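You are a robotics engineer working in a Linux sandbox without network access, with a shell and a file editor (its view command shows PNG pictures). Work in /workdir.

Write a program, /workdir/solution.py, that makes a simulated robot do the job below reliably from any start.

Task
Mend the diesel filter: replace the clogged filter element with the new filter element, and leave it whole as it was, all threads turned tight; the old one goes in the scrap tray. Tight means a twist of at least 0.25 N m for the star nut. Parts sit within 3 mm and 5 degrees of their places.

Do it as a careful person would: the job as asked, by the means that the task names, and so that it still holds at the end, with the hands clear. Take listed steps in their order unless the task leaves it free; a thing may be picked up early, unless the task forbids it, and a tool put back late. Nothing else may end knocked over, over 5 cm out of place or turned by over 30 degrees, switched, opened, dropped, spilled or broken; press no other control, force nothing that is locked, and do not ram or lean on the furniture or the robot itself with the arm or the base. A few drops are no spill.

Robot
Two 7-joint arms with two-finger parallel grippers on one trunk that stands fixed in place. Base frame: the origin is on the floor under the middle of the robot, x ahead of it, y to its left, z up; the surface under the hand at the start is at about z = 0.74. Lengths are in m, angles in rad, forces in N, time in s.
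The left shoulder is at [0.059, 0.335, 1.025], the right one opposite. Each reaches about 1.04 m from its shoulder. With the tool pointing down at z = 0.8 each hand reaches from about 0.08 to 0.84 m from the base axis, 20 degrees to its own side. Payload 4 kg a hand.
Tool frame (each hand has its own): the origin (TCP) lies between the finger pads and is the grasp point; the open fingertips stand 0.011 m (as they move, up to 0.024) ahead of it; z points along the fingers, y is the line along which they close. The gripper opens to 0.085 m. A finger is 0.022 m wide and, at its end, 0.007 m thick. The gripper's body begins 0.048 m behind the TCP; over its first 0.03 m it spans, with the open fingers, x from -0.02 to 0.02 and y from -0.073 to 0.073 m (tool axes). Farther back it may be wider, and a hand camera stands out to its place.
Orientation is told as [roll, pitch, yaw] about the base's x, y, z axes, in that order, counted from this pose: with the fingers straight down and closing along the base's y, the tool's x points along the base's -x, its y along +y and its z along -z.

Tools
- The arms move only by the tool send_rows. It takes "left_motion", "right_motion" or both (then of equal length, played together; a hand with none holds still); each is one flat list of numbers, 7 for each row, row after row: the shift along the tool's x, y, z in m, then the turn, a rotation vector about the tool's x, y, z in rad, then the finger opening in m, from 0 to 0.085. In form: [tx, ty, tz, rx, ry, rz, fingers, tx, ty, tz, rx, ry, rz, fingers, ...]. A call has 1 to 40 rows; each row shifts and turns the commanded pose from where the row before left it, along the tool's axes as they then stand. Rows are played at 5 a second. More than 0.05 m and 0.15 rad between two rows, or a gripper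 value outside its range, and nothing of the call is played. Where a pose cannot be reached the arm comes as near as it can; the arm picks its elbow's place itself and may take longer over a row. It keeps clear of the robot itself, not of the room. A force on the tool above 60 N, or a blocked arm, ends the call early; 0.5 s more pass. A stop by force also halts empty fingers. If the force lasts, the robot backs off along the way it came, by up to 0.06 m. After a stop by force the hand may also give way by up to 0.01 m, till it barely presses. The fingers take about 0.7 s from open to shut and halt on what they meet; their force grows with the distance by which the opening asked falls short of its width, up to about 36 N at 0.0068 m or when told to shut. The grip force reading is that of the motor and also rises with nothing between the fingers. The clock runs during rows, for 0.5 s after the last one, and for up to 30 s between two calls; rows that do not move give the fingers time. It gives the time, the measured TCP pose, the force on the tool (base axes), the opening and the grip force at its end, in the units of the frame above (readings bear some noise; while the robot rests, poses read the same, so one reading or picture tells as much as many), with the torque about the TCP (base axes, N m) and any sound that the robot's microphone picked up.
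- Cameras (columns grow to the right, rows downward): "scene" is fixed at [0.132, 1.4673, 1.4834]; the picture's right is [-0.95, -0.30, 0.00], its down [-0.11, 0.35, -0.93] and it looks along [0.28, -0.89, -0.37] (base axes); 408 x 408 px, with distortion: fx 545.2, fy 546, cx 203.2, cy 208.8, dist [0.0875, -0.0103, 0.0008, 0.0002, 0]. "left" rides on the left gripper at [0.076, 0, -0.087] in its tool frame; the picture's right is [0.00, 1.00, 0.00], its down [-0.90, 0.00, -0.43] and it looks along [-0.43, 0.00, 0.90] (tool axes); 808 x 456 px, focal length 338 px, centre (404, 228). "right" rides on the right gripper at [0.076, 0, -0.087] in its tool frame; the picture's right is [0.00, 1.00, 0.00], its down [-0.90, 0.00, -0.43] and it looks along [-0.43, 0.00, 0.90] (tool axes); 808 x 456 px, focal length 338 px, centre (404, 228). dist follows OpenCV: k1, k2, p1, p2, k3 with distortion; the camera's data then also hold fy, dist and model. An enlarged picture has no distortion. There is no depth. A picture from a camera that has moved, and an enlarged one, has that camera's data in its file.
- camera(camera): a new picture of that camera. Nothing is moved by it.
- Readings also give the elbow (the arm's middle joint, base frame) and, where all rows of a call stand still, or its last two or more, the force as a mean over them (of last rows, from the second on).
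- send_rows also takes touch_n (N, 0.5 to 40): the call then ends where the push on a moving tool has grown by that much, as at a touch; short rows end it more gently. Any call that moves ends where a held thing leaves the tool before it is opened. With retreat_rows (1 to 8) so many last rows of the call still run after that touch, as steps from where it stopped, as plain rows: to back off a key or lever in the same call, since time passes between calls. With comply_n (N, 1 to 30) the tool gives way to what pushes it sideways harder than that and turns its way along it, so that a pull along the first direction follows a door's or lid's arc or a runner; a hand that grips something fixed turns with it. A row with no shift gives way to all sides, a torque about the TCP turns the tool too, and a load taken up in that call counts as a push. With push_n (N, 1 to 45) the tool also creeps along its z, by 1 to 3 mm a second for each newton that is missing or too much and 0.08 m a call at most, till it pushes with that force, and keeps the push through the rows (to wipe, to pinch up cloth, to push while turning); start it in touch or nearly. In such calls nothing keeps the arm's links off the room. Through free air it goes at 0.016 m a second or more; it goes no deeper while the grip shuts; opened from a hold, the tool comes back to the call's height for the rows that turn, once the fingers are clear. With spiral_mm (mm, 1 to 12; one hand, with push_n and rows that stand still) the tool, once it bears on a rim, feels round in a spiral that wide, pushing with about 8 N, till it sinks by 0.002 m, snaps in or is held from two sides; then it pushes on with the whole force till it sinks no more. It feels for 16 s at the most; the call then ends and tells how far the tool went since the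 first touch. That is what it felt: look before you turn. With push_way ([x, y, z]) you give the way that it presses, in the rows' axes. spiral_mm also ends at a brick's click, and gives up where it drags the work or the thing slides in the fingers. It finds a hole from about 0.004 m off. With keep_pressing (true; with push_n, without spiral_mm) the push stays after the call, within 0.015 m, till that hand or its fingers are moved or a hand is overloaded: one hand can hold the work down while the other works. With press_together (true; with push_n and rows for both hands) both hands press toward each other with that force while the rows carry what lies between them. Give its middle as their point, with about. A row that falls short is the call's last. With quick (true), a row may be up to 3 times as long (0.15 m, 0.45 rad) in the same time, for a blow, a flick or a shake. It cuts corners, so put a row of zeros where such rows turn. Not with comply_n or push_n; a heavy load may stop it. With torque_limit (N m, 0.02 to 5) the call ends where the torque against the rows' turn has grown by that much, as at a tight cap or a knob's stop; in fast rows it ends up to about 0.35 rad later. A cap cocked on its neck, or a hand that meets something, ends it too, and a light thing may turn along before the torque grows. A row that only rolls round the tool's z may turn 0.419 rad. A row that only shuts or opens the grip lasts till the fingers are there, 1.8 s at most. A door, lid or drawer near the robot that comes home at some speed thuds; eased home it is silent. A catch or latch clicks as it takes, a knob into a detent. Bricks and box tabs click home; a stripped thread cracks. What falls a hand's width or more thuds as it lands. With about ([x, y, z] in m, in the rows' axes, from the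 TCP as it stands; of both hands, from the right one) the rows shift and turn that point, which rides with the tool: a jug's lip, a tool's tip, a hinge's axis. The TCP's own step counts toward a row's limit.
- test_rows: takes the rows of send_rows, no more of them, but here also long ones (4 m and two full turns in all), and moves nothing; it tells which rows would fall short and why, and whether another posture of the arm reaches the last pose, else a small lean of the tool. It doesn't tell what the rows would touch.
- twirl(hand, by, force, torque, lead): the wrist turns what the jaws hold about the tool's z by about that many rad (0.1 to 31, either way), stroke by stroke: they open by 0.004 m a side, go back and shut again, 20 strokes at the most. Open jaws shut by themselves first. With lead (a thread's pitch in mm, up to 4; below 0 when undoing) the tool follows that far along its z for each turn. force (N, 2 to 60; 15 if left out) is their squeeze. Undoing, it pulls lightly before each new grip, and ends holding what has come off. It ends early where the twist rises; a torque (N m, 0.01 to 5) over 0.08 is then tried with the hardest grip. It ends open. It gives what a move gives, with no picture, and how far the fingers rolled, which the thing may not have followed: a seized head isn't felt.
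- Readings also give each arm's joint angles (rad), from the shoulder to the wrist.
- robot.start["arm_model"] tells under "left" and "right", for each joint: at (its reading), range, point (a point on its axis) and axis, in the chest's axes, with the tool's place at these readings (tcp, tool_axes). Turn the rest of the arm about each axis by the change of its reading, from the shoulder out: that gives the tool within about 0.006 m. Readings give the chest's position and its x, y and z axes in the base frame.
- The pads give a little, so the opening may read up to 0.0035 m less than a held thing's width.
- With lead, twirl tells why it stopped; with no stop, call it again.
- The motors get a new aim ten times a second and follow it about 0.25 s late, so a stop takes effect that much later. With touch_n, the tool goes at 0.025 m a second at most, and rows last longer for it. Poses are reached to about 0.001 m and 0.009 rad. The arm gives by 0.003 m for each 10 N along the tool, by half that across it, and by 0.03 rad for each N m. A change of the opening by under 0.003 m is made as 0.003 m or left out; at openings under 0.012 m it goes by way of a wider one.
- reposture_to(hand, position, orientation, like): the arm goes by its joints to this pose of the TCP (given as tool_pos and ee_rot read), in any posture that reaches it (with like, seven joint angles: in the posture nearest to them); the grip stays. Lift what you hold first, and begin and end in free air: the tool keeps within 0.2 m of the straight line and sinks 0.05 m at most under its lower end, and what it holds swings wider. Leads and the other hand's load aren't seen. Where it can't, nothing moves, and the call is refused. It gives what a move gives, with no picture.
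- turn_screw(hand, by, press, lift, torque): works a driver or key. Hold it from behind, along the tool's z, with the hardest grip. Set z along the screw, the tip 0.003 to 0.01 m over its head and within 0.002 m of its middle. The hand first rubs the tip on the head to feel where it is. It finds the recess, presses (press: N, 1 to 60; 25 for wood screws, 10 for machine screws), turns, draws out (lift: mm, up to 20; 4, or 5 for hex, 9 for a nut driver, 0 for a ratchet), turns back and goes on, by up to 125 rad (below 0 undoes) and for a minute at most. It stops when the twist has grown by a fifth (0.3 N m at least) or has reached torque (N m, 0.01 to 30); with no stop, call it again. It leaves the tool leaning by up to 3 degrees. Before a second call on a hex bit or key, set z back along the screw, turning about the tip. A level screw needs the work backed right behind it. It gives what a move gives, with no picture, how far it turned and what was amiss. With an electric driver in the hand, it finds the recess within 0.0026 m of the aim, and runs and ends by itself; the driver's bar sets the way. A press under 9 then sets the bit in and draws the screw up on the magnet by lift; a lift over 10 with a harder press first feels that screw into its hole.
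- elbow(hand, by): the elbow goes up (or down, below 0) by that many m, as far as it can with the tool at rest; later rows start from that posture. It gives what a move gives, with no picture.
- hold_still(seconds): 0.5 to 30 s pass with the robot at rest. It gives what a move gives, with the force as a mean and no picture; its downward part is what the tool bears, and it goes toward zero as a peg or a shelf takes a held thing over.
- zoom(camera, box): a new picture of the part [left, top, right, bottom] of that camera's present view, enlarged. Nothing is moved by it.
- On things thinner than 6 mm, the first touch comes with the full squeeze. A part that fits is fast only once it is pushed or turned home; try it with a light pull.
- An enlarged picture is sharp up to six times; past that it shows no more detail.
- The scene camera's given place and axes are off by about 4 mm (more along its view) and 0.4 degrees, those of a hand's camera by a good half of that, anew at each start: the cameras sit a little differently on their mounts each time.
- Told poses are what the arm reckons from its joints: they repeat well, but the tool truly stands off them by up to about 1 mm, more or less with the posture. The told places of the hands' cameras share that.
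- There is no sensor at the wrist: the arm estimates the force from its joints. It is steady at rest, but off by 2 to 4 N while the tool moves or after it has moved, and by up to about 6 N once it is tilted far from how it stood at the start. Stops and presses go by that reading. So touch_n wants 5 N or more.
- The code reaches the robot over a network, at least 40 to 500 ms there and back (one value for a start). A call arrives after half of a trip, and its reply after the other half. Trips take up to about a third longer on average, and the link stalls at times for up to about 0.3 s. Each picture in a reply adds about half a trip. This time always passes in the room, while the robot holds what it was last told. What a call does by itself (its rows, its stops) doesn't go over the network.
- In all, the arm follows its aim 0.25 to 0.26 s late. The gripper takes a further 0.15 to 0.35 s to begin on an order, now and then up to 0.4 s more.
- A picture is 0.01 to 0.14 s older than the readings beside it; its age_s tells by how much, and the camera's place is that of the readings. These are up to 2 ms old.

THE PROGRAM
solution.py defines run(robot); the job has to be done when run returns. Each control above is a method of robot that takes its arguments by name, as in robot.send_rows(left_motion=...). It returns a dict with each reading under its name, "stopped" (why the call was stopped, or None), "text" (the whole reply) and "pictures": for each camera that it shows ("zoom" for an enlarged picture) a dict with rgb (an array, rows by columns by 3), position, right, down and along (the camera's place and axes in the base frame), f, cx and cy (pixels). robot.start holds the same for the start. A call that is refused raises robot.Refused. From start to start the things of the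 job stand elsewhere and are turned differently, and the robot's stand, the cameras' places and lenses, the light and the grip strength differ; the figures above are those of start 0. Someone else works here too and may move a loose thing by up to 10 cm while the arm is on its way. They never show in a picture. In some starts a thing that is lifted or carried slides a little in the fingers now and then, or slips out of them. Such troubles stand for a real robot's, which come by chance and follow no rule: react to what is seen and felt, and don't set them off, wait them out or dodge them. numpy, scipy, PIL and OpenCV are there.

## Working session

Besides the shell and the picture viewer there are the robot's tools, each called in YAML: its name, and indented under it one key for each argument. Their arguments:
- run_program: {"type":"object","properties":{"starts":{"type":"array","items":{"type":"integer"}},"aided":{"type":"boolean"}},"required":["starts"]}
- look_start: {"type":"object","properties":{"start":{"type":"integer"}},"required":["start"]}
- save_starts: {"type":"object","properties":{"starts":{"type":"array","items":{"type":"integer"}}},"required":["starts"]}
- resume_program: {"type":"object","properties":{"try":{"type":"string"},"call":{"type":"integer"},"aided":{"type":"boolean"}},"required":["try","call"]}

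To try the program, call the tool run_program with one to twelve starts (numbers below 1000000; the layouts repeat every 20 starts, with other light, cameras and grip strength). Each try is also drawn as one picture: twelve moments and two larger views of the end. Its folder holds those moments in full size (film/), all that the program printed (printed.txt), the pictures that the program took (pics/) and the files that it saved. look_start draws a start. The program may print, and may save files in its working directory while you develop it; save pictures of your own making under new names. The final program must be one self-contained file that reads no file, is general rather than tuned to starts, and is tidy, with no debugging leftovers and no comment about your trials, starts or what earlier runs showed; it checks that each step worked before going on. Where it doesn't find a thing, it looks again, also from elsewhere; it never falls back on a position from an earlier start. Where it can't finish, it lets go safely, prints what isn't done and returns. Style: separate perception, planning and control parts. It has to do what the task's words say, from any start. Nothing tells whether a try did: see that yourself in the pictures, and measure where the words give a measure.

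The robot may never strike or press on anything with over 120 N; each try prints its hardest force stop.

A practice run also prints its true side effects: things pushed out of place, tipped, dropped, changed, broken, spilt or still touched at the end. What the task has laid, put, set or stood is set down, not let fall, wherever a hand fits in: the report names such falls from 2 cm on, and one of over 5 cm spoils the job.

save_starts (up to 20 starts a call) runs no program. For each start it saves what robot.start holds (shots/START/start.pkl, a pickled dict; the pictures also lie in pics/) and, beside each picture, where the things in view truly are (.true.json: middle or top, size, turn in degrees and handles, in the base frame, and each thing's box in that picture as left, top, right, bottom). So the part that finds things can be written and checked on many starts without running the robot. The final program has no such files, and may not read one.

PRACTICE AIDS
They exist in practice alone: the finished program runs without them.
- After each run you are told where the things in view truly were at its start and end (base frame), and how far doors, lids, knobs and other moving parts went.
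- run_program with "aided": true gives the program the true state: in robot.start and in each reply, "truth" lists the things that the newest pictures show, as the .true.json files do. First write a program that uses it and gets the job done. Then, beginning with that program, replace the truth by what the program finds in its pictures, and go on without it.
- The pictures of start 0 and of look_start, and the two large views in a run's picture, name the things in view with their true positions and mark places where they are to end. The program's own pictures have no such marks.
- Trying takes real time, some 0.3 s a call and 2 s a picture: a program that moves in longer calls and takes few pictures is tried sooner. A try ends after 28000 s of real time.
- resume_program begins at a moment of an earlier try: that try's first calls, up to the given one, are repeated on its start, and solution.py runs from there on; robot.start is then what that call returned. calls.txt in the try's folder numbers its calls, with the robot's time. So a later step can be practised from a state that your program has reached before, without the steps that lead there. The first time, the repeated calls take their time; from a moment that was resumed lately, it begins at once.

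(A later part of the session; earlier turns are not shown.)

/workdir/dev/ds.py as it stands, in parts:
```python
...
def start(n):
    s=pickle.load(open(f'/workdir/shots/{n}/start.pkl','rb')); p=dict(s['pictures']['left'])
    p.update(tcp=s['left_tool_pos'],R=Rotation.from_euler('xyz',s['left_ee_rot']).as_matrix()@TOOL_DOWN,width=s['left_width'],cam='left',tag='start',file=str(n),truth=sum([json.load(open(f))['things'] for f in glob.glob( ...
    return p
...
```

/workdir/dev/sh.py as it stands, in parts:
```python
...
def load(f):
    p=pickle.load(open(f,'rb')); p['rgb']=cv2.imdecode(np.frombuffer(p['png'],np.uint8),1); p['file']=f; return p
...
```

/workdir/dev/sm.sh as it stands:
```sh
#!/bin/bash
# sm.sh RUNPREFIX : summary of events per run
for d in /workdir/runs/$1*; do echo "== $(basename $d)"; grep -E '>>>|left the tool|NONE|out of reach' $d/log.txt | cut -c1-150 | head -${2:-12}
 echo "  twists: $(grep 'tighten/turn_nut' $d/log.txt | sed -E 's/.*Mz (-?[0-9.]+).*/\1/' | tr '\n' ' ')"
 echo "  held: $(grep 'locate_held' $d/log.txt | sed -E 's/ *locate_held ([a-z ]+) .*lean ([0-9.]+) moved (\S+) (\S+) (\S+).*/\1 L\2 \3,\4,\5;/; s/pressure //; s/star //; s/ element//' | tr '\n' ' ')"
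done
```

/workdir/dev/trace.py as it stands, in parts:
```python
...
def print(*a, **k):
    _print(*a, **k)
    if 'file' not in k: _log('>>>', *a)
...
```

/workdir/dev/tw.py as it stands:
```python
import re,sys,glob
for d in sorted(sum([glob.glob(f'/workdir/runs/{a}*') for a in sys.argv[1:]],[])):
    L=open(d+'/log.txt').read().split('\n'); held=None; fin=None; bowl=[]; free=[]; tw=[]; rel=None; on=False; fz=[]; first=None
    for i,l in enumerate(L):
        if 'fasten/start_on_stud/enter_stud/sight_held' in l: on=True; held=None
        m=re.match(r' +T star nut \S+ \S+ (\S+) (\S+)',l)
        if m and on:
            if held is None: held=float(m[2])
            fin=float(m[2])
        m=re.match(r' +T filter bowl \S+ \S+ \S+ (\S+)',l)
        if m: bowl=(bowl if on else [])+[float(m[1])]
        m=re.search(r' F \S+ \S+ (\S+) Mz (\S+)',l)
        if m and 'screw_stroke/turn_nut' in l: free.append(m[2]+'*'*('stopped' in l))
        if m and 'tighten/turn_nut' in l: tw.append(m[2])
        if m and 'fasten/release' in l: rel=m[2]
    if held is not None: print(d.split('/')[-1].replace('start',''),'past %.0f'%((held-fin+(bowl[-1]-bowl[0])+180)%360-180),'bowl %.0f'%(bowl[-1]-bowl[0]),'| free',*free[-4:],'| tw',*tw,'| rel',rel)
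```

```bash
cd /workdir; python3 - <<'E'
import pickle,numpy as np
np.set_printoptions(precision=3,suppress=True,linewidth=200)
d=pickle.load(open('shots/61/start.pkl','rb'))
for s in ('left','right'):
    print(s); 
    m=d['arm_model'][s]
    print(m)
for i in range(80):
    d=pickle.load(open(f'shots/{i}/start.pkl','rb'))
    print(i,np.array(d['left_joint angles']),np.array(d['left_tool_pos']),np.array(d['left_ee_rot']),np.array(d['left_elbow']),'|',np.array(d['right_joint angles'])[[0,2]], np.array(d['chest position']))
E
cat runs/028_start61/calls.txt | cut -c1-300 | head; ls runs/028_start61
```

```text
left
{'at': [2.32129, -0.59062, 1.30847, 1.55614, 0.57666, 1.72631, 2.17939], 'range': [[-3.05433, 3.05433], [-2.19911, 2.19911], [-3.05433, 3.05433], [0.03491, 2.53073], [-3.05433, 3.05433], [-2.04204, 2.04204], [-3.05433, 3.05433]], 'point': [[0.06, 0.33, -0.1284], [0.0639, 0.3263, 0.0], [0.1485, 0.4077, 0.1747], [0.2237, 0.4907, 0.3529], [0.3367, 0.3193, 0.389], [0.3964, 0.2333, 0.4056], [0.3965, 0.2331, 0.2381]], 'axis': [[0.0, 0.0, -1.0], [0.7314, -0.682, 0.0], [0.3797, 0.4073, 0.8306], [0.7368, 0.4098, -0.5378], [0.5649, -0.8102, 0.1565], [0.8202, 0.5721, 0.0008], [0.0016, -0.0008, -1.0]], 'slides': [False, False, False, False, False, False, False], 'tcp': [0.3968, 0.233, 0.0961], 'tool_axes': [[-1.0, -0.0004, -0.0016], [-0.0004, 1.0, -0.0008], [0.0016, -0.0008, -1.0]]}
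right
{'at': [-0.03543, 0.31713, -0.68242, 1.40691, 0.19932, 1.48807, 2.50298], 'range': [[-3.05433, 3.05433], [-2.19911, 2.19911], [-3.05433, 3.05433], [0.03491, 2.53073], [-3.05433, 3.05433], [-2.04204, 2.04204], [-3.05433, 3.05433]], 'point': [[0.06, -0.33, -0.1284], [0.0598, -0.3354, 0.0], [0.1251, -0.3441, 0.1999], [0.1871, -0.3413, 0.401], [0.3501, -0.2124, 0.3849], [0.4348, -0.1493, 0.376], [0.4346, -0.1493, 0.2086]], 'axis': [[0.0, 0.0, 1.0], [0.0354, 0.9994, 0.0], [-0.3116, 0.011, -0.9501], [-0.5714, 0.7967, 0.1967], [-0.7999, -0.5943, 0.0836], [-0.5965, 0.8026, -0.0006], [0.0004, 0.001, 1.0]], 'slides': [False, False, False, False, False, False, False], 'tcp': [0.4345, -0.1494, 0.0665], 'tool_axes': [[-1.0, -0.0004, 0.0004], [-0.0004, 1.0, -0.001], [-0.0004, -0.001, -1.0]]}
0 [-0.173  0.271 -0.415  1.422  0.108  1.47   2.901] [0.47  0.273 1.091] [-0.002 -0.002  0.   ] [0.167 0.355 1.431] | [ 0.555 -0.066] [-0.    -0.     1.025]
1 [ 0.525  0.087 -0.063  1.354  0.005  1.7    2.553] [0.35  0.138 1.175] [0.    0.    0.002] [0.094 0.316 1.444] | [0.564 0.03 ] [ 0.    -0.     1.025]
2 [-0.044  0.14  -0.426  1.374  0.058  1.641  2.768] [0.405 0.217 1.155] [ 0.     0.    -0.002] [0.116 0.338 1.442] | [-0.398 -1.045] [0.    0.    1.025]
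3 [ 0.52   0.119 -0.103  1.325  0.012  1.698  2.522] [0.355 0.123 1.173] [-0.002  0.     0.   ] [0.105 0.31  1.443] | [-0.471 -1.211] [-0.    -0.     1.025]
4 [ 0.511  0.059 -0.051  1.391  0.003  1.691  2.58 ] [0.344 0.151 1.173] [0. 0. 0.] [0.084 0.323 1.445] | [-0.016 -0.586] [-0.    -0.     1.025]
5 [ 0.094  0.18  -0.337  1.288  0.059  1.682  2.721] [0.416 0.196 1.165] [0. 0. 0.] [0.134 0.329 1.439] | [ 0.543 -0.113] [0.    0.    1.025]
6 [ 0.012  0.271 -0.576  1.309  0.147  1.604  2.576] [0.43  0.161 1.133] [0. 0. 0.] [0.169 0.335 1.431] | [ 0.51  -0.093] [0.    0.    1.025]
7 [ 0.058  0.01  -0.117  1.405  0.     1.728  2.969] [0.368 0.275 1.185] [ 0.     0.002 -0.002] [0.064 0.335 1.446] | [ 0.637 -0.03 ] [ 0.    -0.     1.025]
8 [0.525 0.012 0.014 1.381 0.    1.749 2.628] [0.333 0.174 1.192] [0. 0. 0.] [0.067 0.332 1.446] | [ 0.674 -0.031] [ 0.    -0.     1.025]
9 [ 0.995  0.332  1.314  1.534 -0.321  1.52  -2.817] [0.447 0.309 1.094] [ 0.    -0.003 -0.003] [0.146 0.216 1.421] | [ 0.583 -0.094] [0.    0.    1.025]
10 [ 0.105  0.169 -0.307  1.431  0.052  1.548  2.733] [0.415 0.197 1.123] [0. 0. 0.] [0.129 0.328 1.44 ] | [ 0.157 -0.52 ] [0.    0.    1.025]
11 [-0.215  0.222 -0.728  1.471  0.147  1.503  2.632] [0.416 0.197 1.106] [0. 0. 0.] [0.145 0.356 1.436] | [ 0.639 -0.052] [-0.    -0.     1.025]
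12 [ 0.255  0.089 -0.361  1.414  0.033  1.642  2.531] [0.349 0.141 1.158] [ 0.    -0.002 -0.002] [0.096 0.327 1.444] | [ 0.518 -0.082] [-0.    -0.     1.025]
13 [ 0.091  0.34  -0.574  1.379  0.183  1.473  2.485] [0.441 0.128 1.084] [ 0.    -0.002  0.   ] [0.197 0.324 1.423] | [2.239 1.264] [0.    0.    1.025]
14 [ 0.016  0.302 -0.613  1.356  0.173  1.538  2.527] [0.435 0.148 1.109] [0. 0. 0.] [0.182 0.335 1.428] | [-0.056 -0.654] [-0.    -0.     1.025]
15 [-0.15   0.143 -0.548  1.346  0.075  1.672  2.756] [0.402 0.221 1.165] [0. 0. 0.] [0.115 0.345 1.442] | [-0.042 -0.684] [-0.     0.     1.025]
16 [ 0.003  0.265 -0.567  1.372  0.141  1.546  2.581] [0.43  0.164 1.115] [0. 0. 0.] [0.167 0.336 1.432] | [ 0.363 -0.171] [-0.     0.     1.025]
17 [-0.202  0.188 -0.681  1.293  0.119  1.7    2.688] [0.409 0.209 1.171] [0. 0. 0.] [0.132 0.352 1.439] | [ 0.22  -0.443] [-0.     0.     1.025]
18 [-0.358  0.325 -1.026  1.471  0.278  1.499  2.477] [0.421 0.184 1.095] [0. 0. 0.] [0.178 0.383 1.425] | [ 0.562 -0.052] [0.    0.    1.025]
19 [-0.159  0.218 -0.67   1.408  0.134  1.562  2.639] [0.417 0.194 1.125] [0.    0.    0.002] [0.145 0.35  1.436] | [-0.284 -0.956] [-0.     0.     1.025]
20 [ 0.541  0.066 -0.028  1.389  0.003  1.684  2.571] [0.347 0.146 1.171] [ 0.    -0.002  0.002] [0.086 0.32  1.445] | [-0.148 -0.806] [ 0.    -0.     1.025]
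21 [ 0.03   0.218 -0.473  1.299  0.099  1.648  2.655] [0.422 0.181 1.152] [0.    0.    0.001] [0.148 0.334 1.436] | [-0.016 -0.595] [-0.    -0.     1.025]
22 [-0.686  0.483 -1.529  1.569  0.483  1.553  2.295] [0.404 0.22  1.088] [0. 0. 0.] [0.2   0.459 1.4  ] | [-0.347 -0.941] [-0.     0.     1.025]
23 [-0.23   0.216 -0.757  1.342  0.15   1.639  2.637] [0.414 0.2   1.15 ] [ 0.002 -0.002  0.   ] [0.143 0.357 1.437] | [ 0.578 -0.028] [0.    0.    1.025]
24 [ 0.08   0.136 -0.281  1.302  0.038  1.707  2.786] [0.405 0.217 1.175] [0.    0.    0.002] [0.116 0.331 1.442] | [ 0.534 -0.099] [-0.    -0.     1.025]
25 [-0.077  0.148 -0.456  1.576  0.065  1.433  2.758] [0.405 0.218 1.089] [0. 0. 0.] [0.119 0.341 1.441] | [ 0.553 -0.014] [ 0.    -0.     1.025]
26 [ 0.091  0.091 -0.204  1.377  0.019  1.677  2.85 ] [0.394 0.236 1.168] [0. 0. 0.] [0.097 0.332 1.444] | [-0.428 -1.077] [ 0.    -0.     1.025]
27 [ 2.238 -0.532  1.349  1.618  0.52   1.641  2.258] [0.392 0.241 1.107] [ 0.    -0.002  0.   ] [0.197 0.487 1.391] | [ 0.627 -0.04 ] [0.    0.    1.025]
28 [ 0.483  0.038 -0.059  1.391  0.002  1.712  2.601] [0.34  0.162 1.18 ] [0. 0. 0.] [0.076 0.327 1.445] | [-0.01  -0.634] [ 0.    -0.     1.025]
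29 [-0.85   0.457 -1.358  1.517  0.445  1.525  2.635] [0.443 0.314 1.084] [0. 0. 0.] [0.171 0.472 1.405] | [ 0.557 -0.096] [ 0.    -0.     1.025]
30 [-0.658  0.4   -1.457  1.401  0.4    1.681  2.398] [0.404 0.219 1.143] [ 0.    -0.002  0.002] [0.178 0.435 1.415] | [ 0.028 -0.59 ] [-0.    -0.     1.025]
31 [ 0.086  0.138 -0.283  1.4    0.038  1.609  2.777] [0.408 0.213 1.145] [0. 0. 0.] [0.117 0.331 1.442] | [ 0.644 -0.023] [0.    0.    1.025]
32 [ 0.559  0.08  -0.016  1.339  0.002  1.723  2.566] [0.349 0.143 1.183] [0.    0.    0.001] [0.091 0.317 1.444] | [-0.089 -0.607] [-0.    -0.     1.025]
33 [ 0.387  0.419 -0.347  1.072  0.14   1.672  2.447] [0.455 0.067 1.133] [0.    0.    0.002] [0.219 0.272 1.41 ] | [2.297 1.588] [-0.     0.     1.025]
34 [ 0.007  0.293 -0.618  1.323  0.168  1.576  2.539] [0.434 0.152 1.122] [-0.002  0.     0.   ] [0.178 0.336 1.429] | [-0.199 -0.826] [0.    0.    1.025]
35 [ 0.578  0.105 -0.017  1.293  0.002  1.744  2.546] [0.352 0.132 1.188] [0. 0. 0.] [0.099 0.311 1.443] | [-0.323 -0.874] [ 0.    -0.     1.025]
36 [ 0.007  0.272 -0.578  1.36   0.148  1.553  2.571] [0.431 0.161 1.117] [0.002 0.002 0.   ] [0.17  0.336 1.431] | [-0.264 -0.817] [ 0.    -0.     1.025]
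37 [-0.524  0.41  -1.333  1.422  0.398  1.613  2.37 ] [0.416 0.197 1.12 ] [ 0.    -0.002  0.002] [0.195 0.42  1.413] | [-0.119 -0.756] [-0.    -0.     1.025]
38 [ 0.592  0.038  0.058  1.358 -0.003  1.747  2.608] [0.339 0.162 1.191] [0.    0.002 0.   ] [0.076 0.325 1.445] | [ 0.632 -0.021] [-0.     0.     1.025]
39 [ 0.49   0.098 -0.11   1.339  0.01   1.707  2.543] [0.352 0.135 1.177] [ 0.    -0.002  0.002] [0.098 0.316 1.444] | [ 0.12  -0.534] [ 0.    -0.     1.025]
40 [ 0.611  0.073  0.049  1.314 -0.007  1.752  2.578] [0.346 0.145 1.192] [-0.003  0.     0.002] [0.089 0.317 1.444] | [ 0.155 -0.536] [-0.     0.     1.025]
41 [-0.213  0.141 -0.599  1.527  0.082  1.497  2.754] [0.401 0.224 1.109] [0.002 0.    0.   ] [0.113 0.348 1.442] | [ 0.145 -0.445] [ 0.    -0.     1.025]
42 [ 0.213  0.115 -0.438  1.412  0.049  1.625  2.496] [0.353 0.132 1.151] [ 0.    -0.002  0.   ] [0.106 0.326 1.443] | [ 0.14  -0.529] [ 0.    -0.     1.025]
43 [ 0.548  0.073 -0.026  1.395  0.002  1.672  2.567] [0.348 0.143 1.167] [0.    0.001 0.001] [0.089 0.319 1.444] | [ 0.552 -0.002] [-0.    -0.     1.025]
44 [-0.009  0.311 -0.668  1.265  0.192  1.627  2.515] [0.435 0.148 1.136] [0. 0. 0.] [0.185 0.338 1.427] | [-0.019 -0.595] [-0.     0.     1.025]
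45 [-0.131  0.257 -0.709  1.367  0.166  1.578  2.581] [0.424 0.178 1.127] [0.    0.    0.001] [0.161 0.35  1.433] | [ 0.023 -0.604] [ 0.    -0.     1.025]
46 [-0.019  0.225 -0.511  1.51   0.11   1.433  2.646] [0.422 0.183 1.085] [-0.002 -0.002 -0.002] [0.151 0.338 1.436] | [ 0.538 -0.068] [-0.    -0.     1.025]
47 [ 0.054  0.012 -0.124  1.428  0.     1.703  2.964] [0.37  0.273 1.177] [0.    0.002 0.   ] [0.065 0.335 1.446] | [ 0.641 -0.042] [-0.    -0.     1.025]
48 [ 0.038  0.091 -0.255  1.339  0.023  1.714  2.85 ] [0.393 0.239 1.18 ] [0.    0.    0.002] [0.097 0.334 1.444] | [0.627 0.009] [ 0.    -0.     1.025]
49 [-0.419  0.161 -0.836  1.506  0.119  1.529  2.724] [0.398 0.229 1.119] [0. 0. 0.] [0.114 0.362 1.441] | [ 0.04  -0.648] [-0.     0.     1.025]
50 [-0.524  0.29  -1.175  1.323  0.269  1.698  2.541] [0.408 0.214 1.162] [0. 0. 0.] [0.154 0.395 1.43 ] | [ 0.106 -0.557] [0.    0.    1.025]
51 [ 0.246  0.047 -0.312  1.412  0.014  1.688  2.583] [0.34  0.161 1.172] [0.002 0.002 0.002] [0.079 0.331 1.445] | [-0.218 -0.831] [-0.     0.     1.025]
52 [-0.079  0.26  -0.648  1.384  0.152  1.55   2.581] [0.426 0.173 1.117] [-0.004  0.002  0.005] [0.163 0.345 1.432] | [-0.056 -0.658] [-0.    -0.     1.025]
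53 [ 0.033  0.323 -0.62   1.361  0.185  1.517  2.503] [0.438 0.14  1.099] [0.    0.002 0.002] [0.19  0.332 1.425] | [2.049 1.216] [ 0.    -0.     1.025]
54 [ 0.648  0.171 -0.01   1.307  0.002  1.663  2.485] [0.364 0.095 1.159] [0. 0. 0.] [0.12  0.291 1.439] | [-0.002 -0.592] [ 0.    -0.     1.025]
55 [-0.204  0.267 -0.808  1.342  0.192  1.611  2.564] [0.423 0.181 1.137] [-0.002 -0.001  0.   ] [0.163 0.359 1.432] | [-0.342 -0.937] [0.    0.    1.025]
56 [-0.269  0.133 -0.649  1.412  0.08   1.625  2.77 ] [0.398 0.23  1.15 ] [0. 0. 0.] [0.108 0.35  1.442] | [-0.073 -0.635] [-0.    -0.     1.025]
57 [-0.232  0.216 -0.754  1.356  0.148  1.625  2.639] [0.414 0.2   1.145] [0.    0.    0.001] [0.142 0.357 1.437] | [ 0.04  -0.616] [-0.    -0.     1.025]
58 [ 0.072  0.204 -0.403  1.319  0.08   1.634  2.681] [0.421 0.184 1.148] [0. 0. 0.] [0.143 0.33  1.437] | [ 0.529 -0.145] [-0.     0.     1.025]
59 [-0.433  0.358 -0.85   1.398  0.267  1.504  2.738] [0.473 0.268 1.092] [0. 0. 0.] [0.187 0.397 1.42 ] | [ 0.035 -0.595] [-0.    -0.     1.025]
60 [-0.421  0.337 -1.107  1.478  0.302  1.508  2.461] [0.419 0.19  1.097] [ 0.    -0.002  0.   ] [0.178 0.393 1.424] | [ 0.161 -0.447] [-0.     0.     1.025]
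61 [ 2.321 -0.59   1.309  1.557  0.576  1.726  2.18 ] [0.397 0.233 1.121] [ 0.    -0.001  0.   ] [0.223 0.491 1.378] | [-0.035 -0.682] [-0.     0.     1.025]
62 [-0.424  0.176 -0.885  1.358  0.136  1.67   2.704] [0.4   0.227 1.163] [0.    0.    0.002] [0.119 0.365 1.44 ] | [-0.037 -0.67 ] [ 0.    -0.     1.025]
63 [ 0.525  0.113 -0.093  1.374  0.01   1.655  2.525] [0.355 0.125 1.16 ] [0. 0. 0.] [0.103 0.311 1.443] | [-0.236 -0.777] [-0.    -0.     1.025]
64 [-0.344  0.182 -0.808  1.396  0.131  1.618  2.691] [0.405 0.218 1.146] [0. 0. 0.] [0.125 0.361 1.439] | [ 0.363 -0.22 ] [ 0.    -0.     1.025]
65 [-0.298  0.169 -0.745  1.381  0.115  1.635  2.709] [0.404 0.219 1.152] [0. 0. 0.] [0.122 0.356 1.44 ] | [ 0.515 -0.016] [-0.     0.     1.025]
66 [-0.545  0.257 -1.127  1.408  0.232  1.621  2.583] [0.405 0.219 1.141] [0.002 0.    0.   ] [0.142 0.39  1.433] | [ 0.585 -0.03 ] [-0.    -0.     1.025]
67 [-0.585  0.419 -1.103  1.391  0.37   1.552  2.653] [0.469 0.276 1.099] [-0.002 -0.002  0.002] [0.193 0.429 1.412] | [ 0.396 -0.297] [-0.    -0.     1.025]
68 [-0.079  0.206 -0.557  1.473  0.11   1.494  2.663] [0.417 0.193 1.104] [0.002 0.    0.   ] [0.142 0.343 1.437] | [ 0.663 -0.049] [ 0.    -0.     1.025]
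69 [ 0.01   0.129 -0.349  1.443  0.045  1.576  2.784] [0.404 0.219 1.135] [0.002 0.    0.   ] [0.112 0.335 1.442] | [ 0.098 -0.522] [ 0.    -0.     1.025]
70 [ 0.079  0.147 -0.304  1.358  0.044  1.644  2.766] [0.409 0.21  1.155] [0. 0. 0.] [0.12  0.331 1.441] | [ 0.251 -0.407] [ 0.    -0.     1.025]
71 [-0.164  0.215 -0.665  1.454  0.133  1.518  2.644] [0.416 0.196 1.111] [0. 0. 0.] [0.144 0.351 1.437] | [-0.003 -0.59 ] [ 0.    -0.     1.025]
72 [-0.543  0.232 -1.096  1.314  0.206  1.717  2.625] [0.4   0.226 1.173] [-0.002  0.004  0.003] [0.134 0.385 1.436] | [ 0.518 -0.08 ] [-0.     0.     1.025]
73 [ 0.391  0.415 -0.304  1.295  0.122  1.449  2.456] [0.455 0.068 1.064] [-0.002  0.     0.002] [0.217 0.271 1.411] | [-0.675 -1.316] [-0.    -0.     1.025]
74 [ 0.112  0.344 -0.574  1.276  0.183  1.573  2.484] [0.443 0.123 1.115] [-0.002  0.     0.   ] [0.198 0.321 1.422] | [-0.471 -1.178] [-0.     0.     1.025]
75 [ 0.229  0.117 -0.424  1.412  0.047  1.621  2.494] [0.353 0.13  1.151] [-0.001 -0.002  0.   ] [0.106 0.325 1.443] | [-0.56  -1.326] [ 0.    -0.     1.025]
76 [ 0.525 -0.009  0.031  1.408 -0.002  1.744  2.646] [0.329 0.184 1.19 ] [-0.002  0.002  0.003] [0.06  0.336 1.446] | [-0.562 -1.223] [-0.     0.     1.025]
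77 [-0.691  0.103 -1.002  1.566  0.087  1.522  2.829] [0.381 0.258 1.119] [0. 0. 0.] [0.084 0.361 1.444] | [ 0.377 -0.312] [-0.    -0.     1.025]
78 [-0.246  0.199 -0.724  1.477  0.131  1.515  2.665] [0.411 0.206 1.112] [-0.002  0.     0.001] [0.135 0.356 1.438] | [ 0.126 -0.515] [ 0.    -0.     1.025]
79 [ 0.595  0.051  0.047  1.382 -0.003  1.71   2.594] [0.343 0.154 1.179] [0.    0.002 0.   ] [0.081 0.322 1.445] | [ 0.538 -0.045] [-0.    -0.     1.025]
1 4.6 s send_rows
2 10.9 s send_rows
3 12.5 s hold_still
4 13.2 s send_rows
5 14.8 s hold_still
6 15.6 s send_rows
7 17.2 s hold_still
8 18.0 s send_rows
9 19.6 s hold_still
10 20.4 s send_rows
calls.txt
film
film.png
log.txt
pics
printed.txt
solution.py
```

```bash
cd /workdir; dev/sm.sh 028 14 | cut -c1-260; grep -c INJECT runs/028*/log.txt; python3 dev/tw.py 028
```

```text
== 028_start60
      locate star nut 0.2s NONE near 0.4439 0.0722 0.7553 
      locate dome 0.1s NONE near 0.6351 0.2715 0.7667 
      locate pressure plate 0.0s NONE near 0.4030 0.1709 0.7547 
      locate clogged element 0.0s NONE near 0.5785 -0.1880 0.7967 
      locate clogged element 0.0s NONE near 0.5785 -0.1880 0.7917 
      locate pressure plate 0.0s NONE near 0.5848 0.0703 0.9174 
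      locate dome 0.1s NONE near 0.5844 0.0704 0.9169 
      locate star nut 0.1s NONE near 0.5841 0.0710 0.9164 
>>> The filter is mended.
  twists: 0.43 0.69 0.62 
  held: nut L0.3 -0.4,0.8,0.5; dome L0.1 0.2,1.0,0.0; plate L0.1 0.7,0.4,0.2; clogged L0.4 -0.8,1.0,0.3; new L0.2 0.1,0.5,0.3; plate L2.0 1.8,0.2,1.6; dome L0.4 -0.1,0.8,0.9; nut L0.3 0.1,-0.6,-0.2; 
== 028_start61
2 t11/12 survey/calibrate/travel/move 35  p 0.5266 0.0586 1.0022 r 0.002 -0.003 -2.499 F -1.7 0.4 0.4 Mz 0.09 w 0.0852 j7 -1.78 left hand out of reach
>>> Trying again: a pose was out of reach.
4 t13/13 survey/calibrate/travel/move 8  p 0.5282 0.0576 1.0018 r 0.009 -0.004 -2.463 F -1.3 0.1 0.9 Mz 0.03 w 0.0852 j7 -1.827 left hand out of reach
>>> Trying again: a pose was out of reach.
6 t16/15 survey/calibrate/travel/move 8  p 0.5304 0.0568 1.0013 r 0.009 -0.003 -2.429 F -1.3 0.2 -0.2 Mz 0.12 w 0.0852 j7 -1.866 left hand out of reac
>>> Trying again: a pose was out of reach.
8 t18/17 survey/calibrate/travel/move 7  p 0.5316 0.0563 1.0009 r 0.016 -0.007 -2.403 F -1.4 -0.2 0.3 Mz 0.07 w 0.0852 j7 -1.888 left hand out of reac
>>> Trying again: a pose was out of reach.
10 t20/18 survey/calibrate/travel/move 7  p 0.5330 0.0567 1.0001 r 0.016 -0.007 -2.370 F -0.6 0.0 1.2 Mz -0.03 w 0.0852 j7 -1.915 left hand out of rea
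>>> Trying again: a pose was out of reach.
12 t23/20 survey/calibrate/travel/move 7  p 0.5354 0.0558 1.0002 r 0.016 -0.007 -2.344 F -1.0 0.9 1.3 Mz 0.05 w 0.0852 j7 -1.934 left hand out of reac
>>> Stopped: a pose was out of reach. Not done: find the filter, the new element and the tray; take off the star nut; take off the dome; take off the 
13 t24/20 withdraw/move 5  p 0.5368 0.0578 1.0130 r 0.024 -0.010 -2.337 F -0.3 -1.8 -0.9 Mz 0.01 w 0.0852 j7 -1.936 left hand out of reach, approached
>>> The hand may not be clear: a pose was out of reach.
  twists: 
  held: 
== 028_start62
      locate star nut 0.2s NONE near 0.3917 0.0189 0.7548 
      locate dome 0.0s NONE near 0.3730 0.1498 0.7551 
      locate pressure plate 0.0s NONE near 0.5546 0.1986 0.7669 
112 t250/423 scrap/carry/travel/move 12  p 0.5340 -0.0319 1.0137 r -0.005 -0.560 -0.141 F -2.0 -3.1 -1.1 Mz 0.43 w 0.0224 j7 2.19 stopped in row 3 (le
>>> Trying again: a part slipped out of the fingers.
      locate clogged element 5.0s NONE near 0.4600 0.1000 0.7907 
      locate clogged element 0.2s NONE near 0.5346 0.0172 0.7887 
      locate filter bowl 0.2s NONE near 0.5339 0.0196 0.7520 
      locate clogged element 0.0s NONE near 0.5305 -0.2385 0.7948 
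      locate clogged element 0.0s NONE near 0.5305 -0.2385 0.7898 
      locate new element 0.0s NONE near 0.5335 -0.0075 0.9174 
      locate dome 0.0s NONE near 0.5342 -0.0069 0.9165 
      locate star nut 0.1s NONE near 0.5339 -0.0069 0.9183 
>>> The filter is mended.
  twists: 0.34 0.61 0.85 
  held: nut L0.4 -1.4,-2.3,0.1; dome L0.2 -0.0,-0.8,1.0; plate L0.2 -0.3,-0.5,0.1; clogged L0.2 -0.3,-0.5,1.3; new L0.3 -0.2,-1.0,0.3; plate L0.1 0.1,-1.0,0.6; dome L0.1 -0.3,-0.4,0.3; nut L0.2 -1.6,-0.5,-0.1; 
== 028_start63
      locate star nut 0.3s NONE near 0.5362 0.0200 0.9060 
      locate star nut 0.2s NONE near 0.3957 0.0200 0.7548 
      locate dome 0.0s NONE near 0.5863 0.2207 0.7714 
      locate dome 0.0s NONE near 0.5863 0.2207 0.7664 
      locate pressure plate 0.0s NONE near 0.3952 0.1409 0.7599 
      locate pressure plate 0.0s NONE near 0.3952 0.1409 0.7549 
      locate clogged element 0.0s NONE near 0.5298 -0.2395 0.7946 
      locate clogged element 0.0s NONE near 0.5298 -0.2395 0.7896 
      locate new element 0.0s NONE near 0.5343 0.0198 0.9172 
      locate dome 0.0s NONE near 0.5368 0.0194 0.9169 
      locate star nut 0.2s NONE near 0.5363 0.0202 0.9218 
      locate star nut 0.1s NONE near 0.5363 0.0202 0.9168 
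>>> The filter is mended.
  twists: 0.5 0.22 0.53 0.59 0.84 0.8 
  held: nut L0.1 0.1,0.1,0.2; dome L0.3 0.1,-0.0,0.1; plate L0.2 -0.0,0.3,0.3; clogged L0.1 -0.2,0.3,0.3; new L0.2 0.2,0.3,0.2; plate L0.1 0.0,0.3,0.3; dome L0.3 0.0,0.8,0.5; nut L0.2 -0.4,0.3,1.7; 
== 028_start64
      locate star nut 0.2s NONE near 0.4939 0.0206 0.7548 
      locate dome 0.0s NONE near 0.4740 0.1406 0.7555 
      locate pressure plate 0.0s NONE near 0.6951 0.2007 0.7672 
      locate clogged element 0.0s NONE near 0.6248 -0.2368 0.7974 
      locate clogged element 0.1s NONE near 0.6248 -0.2368 0.7924 
      locate pressure plate 0.0s NONE near 0.6330 0.0197 0.9165 
      locate dome 0.1s NONE near 0.6338 0.0200 0.9168 
      locate star nut 0.1s NONE near 0.6341 0.0205 0.9177 
>>> The filter is mended.
  twists: 0.6 0.5 0.77 0.88 
  held: nut L0.3 -1.5,-1.9,0.0; dome L0.4 -0.2,-0.2,0.2; plate L0.4 -0.0,0.0,-0.2; clogged L0.3 -0.5,0.5,-0.2; new L0.1 -0.8,-0.5,-0.4; plate L0.2 0.0,-0.3,-0.1; dome L0.3 0.0,-0.2,0.1; nut L0.1 -0.8,-0.8,-1.0; 
== 028_start65
      locate star nut 0.1s NONE near 0.3939 0.0195 0.7552 
      locate dome 0.0s NONE near 0.5860 0.2187 0.7672 
      locate pressure plate 0.0s NONE near 0.3943 0.1293 0.7599 
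      locate clogged element 0.0s NONE near 0.5299 -0.2393 0.7951 
      locate clogged element 0.0s NONE near 0.5299 -0.2393 0.7901 
130 t285/426 put_on/start_on_stud/enter_stud/carry/travel/move 12  p 0.5052 0.0903 1.0117 r 0.000 0.005 2.667 F -0.2 -0.3 0.1 Mz 0.06 w 0.0 j7 0.201 s
>>> Trying again: a part slipped out of the fingers.
      locate new element 0.0s NONE near 0.5357 0.0172 0.9168 
      locate pressure plate 0.0s NONE near 0.5356 0.0180 0.9166 
      locate dome 0.0s NONE near 0.5356 0.0174 0.9168 
      locate star nut 0.2s NONE near 0.5354 0.0188 0.9223 
      locate star nut 0.1s NONE near 0.5354 0.0188 0.9173 
>>> The filter is mended.
  twists: 0.13 0.16 0.23 0.16 0.39 0.54 0.38 0.82 0.92 
  held: nut L0.3 -0.0,-0.9,0.6; dome L0.3 0.0,-0.7,-0.0; plate L0.1 0.3,-0.4,0.4; clogged L0.5 0.9,-1.8,0.4; new L0.3 0.4,-0.0,0.2; plate L0.2 -0.3,0.0,0.3; dome L0.1 0.4,-0.1,0.4; nut L0.4 -0.5,-0.9,1.9; 
== 028_start66
      locate star nut 0.1s NONE near 0.3925 0.0195 0.7552 
      locate dome 0.1s NONE near 0.3746 0.1511 0.7548 
      locate pressure plate 0.0s NONE near 0.5442 0.2003 0.7657 
      locate clogged element 0.1s NONE near 0.5260 -0.2350 0.7906 
      locate pressure plate 0.0s NONE near 0.5334 0.0197 0.9169 
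      locate dome 0.1s NONE near 0.5336 0.0199 0.9171 
      locate star nut 0.1s NONE near 0.5335 0.0207 0.9161 
>>> The filter is mended.
  twists: -0.06 0.07 0.12 -0.01 0.34 0.34 0.55 0.28 0.59 0.54 
  held: nut L0.1 -1.3,-2.4,0.3; dome L0.3 -0.4,-0.3,-0.2; plate L0.2 0.0,-0.2,0.6; clogged L0.1 -1.1,-0.1,0.5; new L0.2 -0.0,-0.7,0.4; plate L0.1 -0.2,-0.2,0.4; dome L0.1 -0.1,-0.6,0.2; nut L0.3 -2.2,-0.0,0.2; 
== 028_start67
      locate star nut 0.2s NONE near 0.4939 0.1220 0.7544 
      locate dome 0.0s NONE near 0.4739 0.2516 0.7538 
      locate pressure plate 0.0s NONE near 0.4846 0.0307 0.7550 
      locate clogged element 0.0s NONE near 0.6271 -0.1387 0.7961 
      locate clogged element 0.0s NONE near 0.6271 -0.1387 0.7911 
      locate new element 0.1s NONE near 0.6349 0.1217 0.9170 
      locate dome 0.0s NONE near 0.6340 0.1215 0.9164 
      locate star nut 0.1s NONE near 0.6334 0.1225 0.9177 
>>> The filter is mended.
  twists: 0.55 0.58 0.66 
  held: nut L0.2 -1.0,0.4,0.4; dome L0.1 0.4,0.8,0.5; plate L0.1 0.5,0.1,0.6; clogged L0.2 -1.0,1.3,0.1; new L0.2 0.4,1.2,0.3; plate L2.2 2.5,0.1,1.6; dome L0.2 -0.1,1.0,0.2; nut L0.4 -0.6,-0.3,0.8; 
== 028_start68
      locate star nut 0.2s NONE near 0.3938 0.0708 0.7542 
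      locate dome 0.0s NONE near 0.3742 0.2017 0.7546 
      locate pressure plate 0.0s NONE near 0.5932 0.2309 0.7665 
      locate clogged element 0.0s NONE near 0.5251 -0.1844 0.7960 
      locate clogged element 0.0s NONE near 0.5251 -0.1844 0.7910 
      locate new element 0.0s NONE near 0.5331 0.0698 0.9175 
      locate dome 0.0s NONE near 0.5339 0.0704 0.9168 
      locate star nut 0.1s NONE near 0.5340 0.0709 0.9174 
>>> The filter is mended.
  twists: 0.35 0.48 0.38 0.55 0.61 0.79 0.91 
  held: nut L0.4 -1.5,-2.1,0.7; dome L0.1 -0.1,-0.3,-0.0; plate L0.0 0.1,-0.1,0.5; clogged L0.2 -1.1,0.2,0.2; new L0.2 0.0,-0.2,0.7; plate L0.2 0.3,-0.2,-0.0; dome L0.4 -0.1,-0.2,0.1; nut L0.1 -1.4,-0.7,-0.6; 
== 028_start69
      locate star nut 0.1s NONE near 0.4444 0.0707 0.7544 
      locate dome 0.0s NONE near 0.4249 0.2011 0.7552 
      locate pressure plate 0.0s NONE near 0.6341 0.2506 0.7670 
      locate clogged element 0.0s NONE near 0.5789 -0.1876 0.7978 
      locate clogged element 0.1s NONE near 0.5789 -0.1876 0.7928 
      locate new element 0.0s NONE near 0.5846 0.0720 0.9168 
      locate pressure plate 0.0s NONE near 0.5849 0.0709 0.9167 
      locate dome 0.0s NONE near 0.5837 0.0714 0.9162 
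      locate star nut 0.1s NONE near 0.5840 0.0717 0.9162 
>>> The filter is mended.
  twists: 0.52 0.49 0.47 0.69 0.8 
  held: nut L0.2 -1.2,0.7,1.2; dome L0.1 -0.2,0.8,-0.4; plate L0.3 0.6,0.9,0.4; clogged L0.3 -1.0,1.4,0.1; new L0.5 0.8,0.6,0.7; plate L0.5 0.6,0.6,0.8; dome L0.4 0.7,0.5,0.5; nut L0.3 -0.9,-0.4,-0.4; 
== 028_start70
      locate star nut 0.2s NONE near 0.4448 0.0697 0.7552 
      locate dome 0.1s NONE near 0.6243 0.2692 0.7668 
      locate pressure plate 0.0s NONE near 0.4235 -0.0205 0.7555 
      locate clogged element 0.0s NONE near 0.5787 -0.1884 0.7952 
      locate clogged element 0.0s NONE near 0.5787 -0.1884 0.7902 
      locate new element 0.1s NONE near 0.5844 0.0691 0.9170 
      locate pressure plate 0.0s NONE near 0.5843 0.0692 0.9172 
      locate dome 0.0s NONE near 0.5834 0.0693 0.9217 
      locate dome 0.0s NONE near 0.5834 0.0693 0.9167 
      locate star nut 0.1s NONE near 0.5843 0.0705 0.9157 
>>> The filter is mended.
  twists: 0.63 0.29 0.65 0.51 0.75 0.74 
  held: nut L0.1 -0.6,-0.9,0.3; dome L0.1 -0.3,-0.3,-0.3; plate L0.4 0.3,-1.0,0.3; clogged L0.3 -0.6,-1.1,0.5; new L0.2 -0.2,-0.4,0.2; plate L1.7 1.1,-1.1,1.3; dome L0.5 0.0,-0.5,-0.1; nut L0.3 -1.2,-0.9,0.3; 
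== 028_start71
      locate star nut 0.2s NONE near 0.4968 0.0729 0.7642 
      locate star nut 0.1s NONE near 0.4968 0.0729 0.7592 
      locate star nut 0.1s NONE near 0.4968 0.0729 0.7542 
      locate star nut 0.2s NONE near 0.4962 0.0758 0.7644 
      locate star nut 0.1s NONE near 0.4962 0.0758 0.7594 
      locate star nut 0.2s NONE near 0.4962 0.0758 0.7544 
      locate star nut 0.1s NONE near 0.4974 0.0699 0.7644 
      locate star nut 0.1s NONE near 0.4974 0.0699 0.7594 
      locate star nut 0.1s NONE near 0.4974 0.0699 0.7544 
      locate star nut 0.2s NONE near 0.4956 0.0787 0.7648 
      locate star nut 0.2s NONE near 0.4956 0.0787 0.7598 
      locate star nut 0.2s NONE near 0.4956 0.0787 0.7548 
      locate star nut 0.2s NONE near 0.4980 0.0670 0.7598 
      locate star nut 0.2s NONE near 0.4980 0.0670 0.7548 
  twists: 
  held: nut L21.4 0.3,-5.4,1.6; dome L0.2 0.2,0.6,-0.5; plate L0.2 0.6,0.8,0.3; clogged L0.0 -1.0,0.6,0.1; new L0.2 1.1,0.5,1.0; plate L0.2 0.7,0.7,0.2; 
runs/028_start60/log.txt:0
runs/028_start61/log.txt:0
runs/028_start62/log.txt:0
runs/028_start63/log.txt:0
runs/028_start64/log.txt:0
runs/028_start65/log.txt:0
runs/028_start66/log.txt:0
runs/028_start67/log.txt:0
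runs/028_start68/log.txt:0
runs/028_start69/log.txt:0
runs/028_start70/log.txt:0
runs/028_start71/log.txt:1
028_60 past 14 bowl 0 | free -0.13 -0.04 0.02 -0.21* | tw 0.43 0.69 0.62 | rel 0.16
028_62 past 16 bowl 0 | free 0.2 0.17 0.09 -0.25* | tw 0.34 0.61 0.85 | rel 0.08
028_63 past 35 bowl 0 | free 0.05 0.1 0.21 0.05* | tw 0.5 0.22 0.53 0.59 0.84 0.8 | rel 0.2
028_64 past 18 bowl 0 | free 0.09 0.03 -0.04 -0.21* | tw 0.6 0.5 0.77 0.88 | rel 0.1
028_65 past 21 bowl 0 | free 0.21 0.29 0.07* 0.03* | tw 0.13 0.16 0.23 0.16 0.39 0.54 0.38 0.82 0.92 | rel 0.13
028_66 past 24 bowl 0 | free -0.12 -0.08 -0.52* -0.56* | tw -0.06 0.07 0.12 -0.01 0.34 0.34 0.55 0.28 0.59 0.54 | rel -0.18
028_67 past 18 bowl -1 | free 0.09 0.03 0.07 -0.3* | tw 0.55 0.58 0.66 | rel 0.15
028_68 past 20 bowl 0 | free 0.2 0.07 0.21 0.19* | tw 0.35 0.48 0.38 0.55 0.61 0.79 0.91 | rel 0.12
028_69 past 22 bowl 0 | free 0.14 0.09 0.07 -0.33* | tw 0.52 0.49 0.47 0.69 0.8 | rel 0.03
028_70 past 24 bowl 0 | free -0.02 0.21 0.09 -0.65* | tw 0.63 0.29 0.65 0.51 0.75 0.74 | rel 0.11
```

View /workdir/runs/028_start71/film.png

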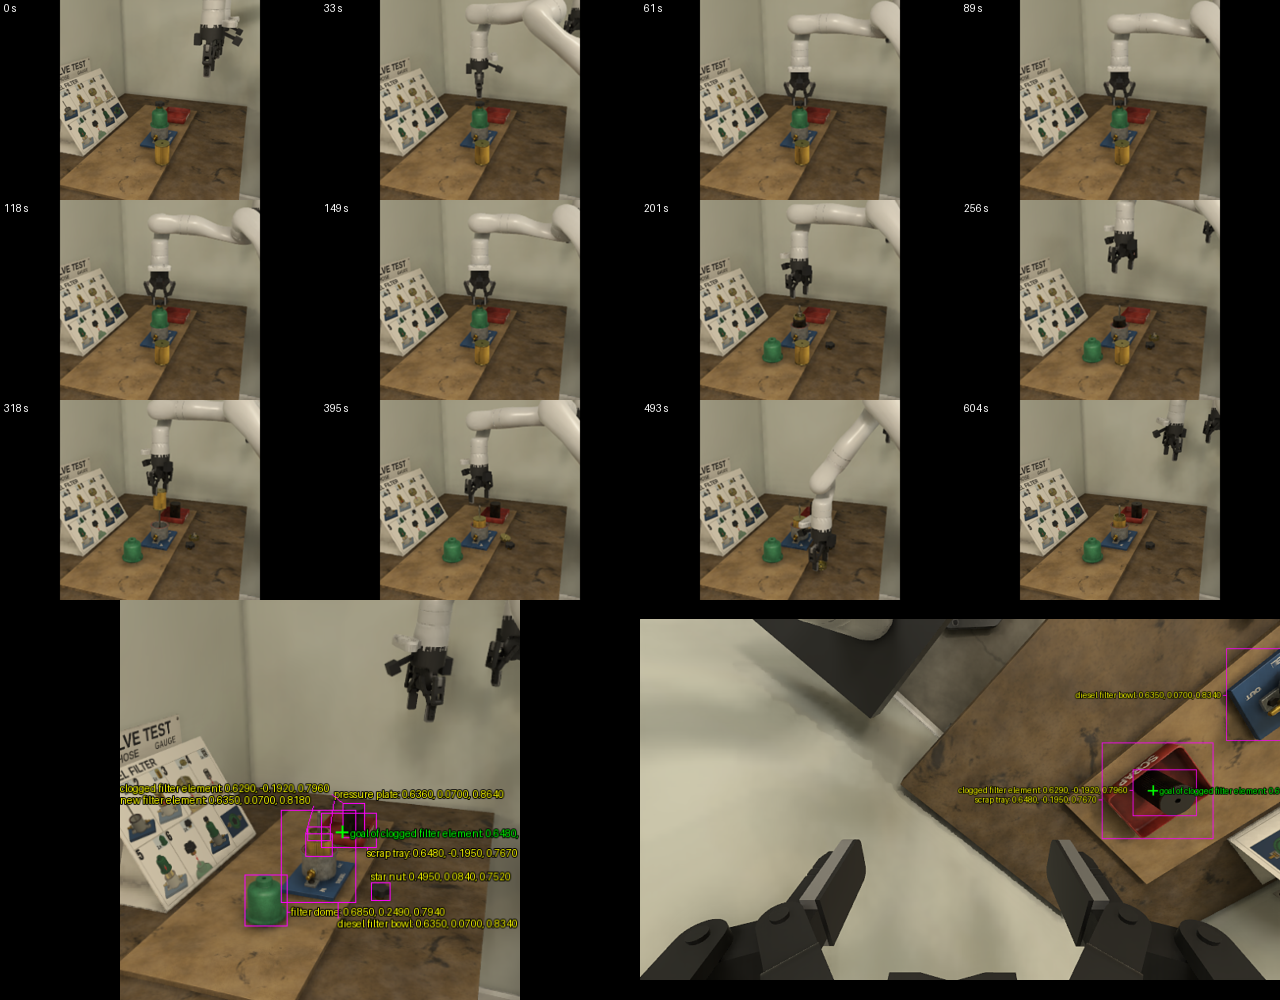

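```bash
cd /workdir; cat runs/028_start71/printed.txt | cut -c1-200; grep -n -E 'INJECT|>>>|left the tool' runs/028_start71/log.txt | cut -c1-200; grep -n 'T spring\|T filter spring\|T pressure plate' runs/028_start71/log.txt | head -40; grep -E 'locate_held star' -B8 -A8 runs/028_start71/log.txt | cut -c1-200 | head -40
```

```text
Trying again: a part slipped out of the fingers.
Trying again: a part slipped out of the fingers.
Trying again: the fingers met something on the way to the pressure plate.
Trying again: the fingers met something on the way to the pressure plate.
Stopped: the spring was not found. Not done: see that the spring sits on the pressure plate; fit the dome; screw the star nut tight; check that the clogged element is still in the tray.
190:111 t239/397 scrap/pick/draw_off_stud/feel 30 {'touch_n': 12.0} p 0.6369 0.0708 0.8986 r -0.005 -0.548 0.081 F 0.1 0.3 1.7 Mz -0.03 w 0.0448 j7 2.166 stopped in row 9 (left hand): the held thing l
191:>>> Trying again: a part slipped out of the fingers.
297:INJECT pressure plate 7
300:>>> Trying again: a part slipped out of the fingers.
334:>>> Trying again: the fingers met something on the way to the pressure plate.
355:>>> Trying again: the fingers met something on the way to the pressure plate.
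474:>>> Stopped: the spring was not found. Not done: see that the spring sits on the pressure plate; fit the dome; screw the star nut tight; check that the clogged element is still in the tray.
145:      T pressure plate 0.635 0.07 0.858 -90.0 0
146:      T spring 0.635 0.07 0.862 -90.0 0
162:      T pressure plate 0.496 -0.01 0.764 -104.0 0
163:      T spring 0.496 -0.01 0.768 -104.0 0
174:      T pressure plate 0.496 -0.01 0.74 -104.0 0
175:      T spring 0.496 -0.01 0.744 -104.0 0
297:INJECT pressure plate 7
306:      T pressure plate 0.53 0.018 0.754 -14.0 161
307:      T spring 0.228 -0.042 0.057 -50.0 90
385:      T pressure plate 0.498 0.228 0.74 92.0 0
408:      T pressure plate 0.636 0.071 0.926 81.0 0
417:      T pressure plate 0.636 0.071 0.904 81.0 0
423:      T pressure plate 0.636 0.07 0.858 81.0 0
      locate star nut 0.1s NONE near 0.4974 0.0699 0.7594 
      locate star nut 0.1s NONE near 0.4974 0.0699 0.7544 
      locate star nut 0.2s NONE near 0.4956 0.0787 0.7648 
      locate star nut 0.2s NONE near 0.4956 0.0787 0.7598 
      locate star nut 0.2s NONE near 0.4956 0.0787 0.7548 
      locate star nut 0.1s 0.4971 0.0675 0.7658 yaw -94.5 lean 21.4 moved -0.9 0.4 1.0 m 11 err 1.1 -6.5 -2.2
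      locate star nut 0.2s NONE near 0.4980 0.0670 0.7598 
      locate star nut 0.2s NONE near 0.4980 0.0670 0.7548 
      locate_held star nut 2.4s 0.4971 0.0675 0.7658 yaw -94.5 lean 21.4 moved 0.3 -5.4 1.6 m 11 err 1.1 -6.5 -2.2
60 t157/301 take_off/park/set_down/carry/travel/move 4  p 0.4950 0.0674 0.7941 r 0.066 0.370 -1.353 F 1.0 0.1 0.3 Mz 0.19 w 0.0396 j7 -1.96
61 t160/303 take_off/park/set_down/lower_to/feel 11 {'touch_n': 6.0} p 0.4953 0.0677 0.7680 r 0.065 0.368 -1.351 F -0.2 1.0 2.2 Mz 0.17 w 0.0396 j7 -1.962 stopped in row 9 (left hand): the force on th
62 t161/304 take_off/park/set_down/release/set_fingers 1  p 0.4955 0.0668 0.7679 r 0.065 0.368 -1.353 F -0.1 1.0 1.2 Mz 0.17 w 0.062 j7 -1.963
63 t162/305 take_off/park/set_down/move 4  p 0.4962 0.0455 0.8241 r 0.066 0.368 -1.351 F 0.7 -0.1 0.4 Mz 0.08 w 0.062 j7 -2.012
64 zoom #15 take_off/park/sight/glance/look/look
      T star nut 0.495 0.084 0.74 45.0 0
      locate star nut 0.3s 0.4955 0.0829 0.7406 yaw -98.3 lean 0.0 moved -1.0 9.5 1.2 m 60 err 0.5 -1.1 0.6
65 t169/309 take_off/free_spots/tour/travel/move 26  p 0.6192 0.0785 1.0789 r 0.002 0.045 2.711 F -0.4 0.4 0.7 Mz 0.11 w 0.062 j7 0.159
```

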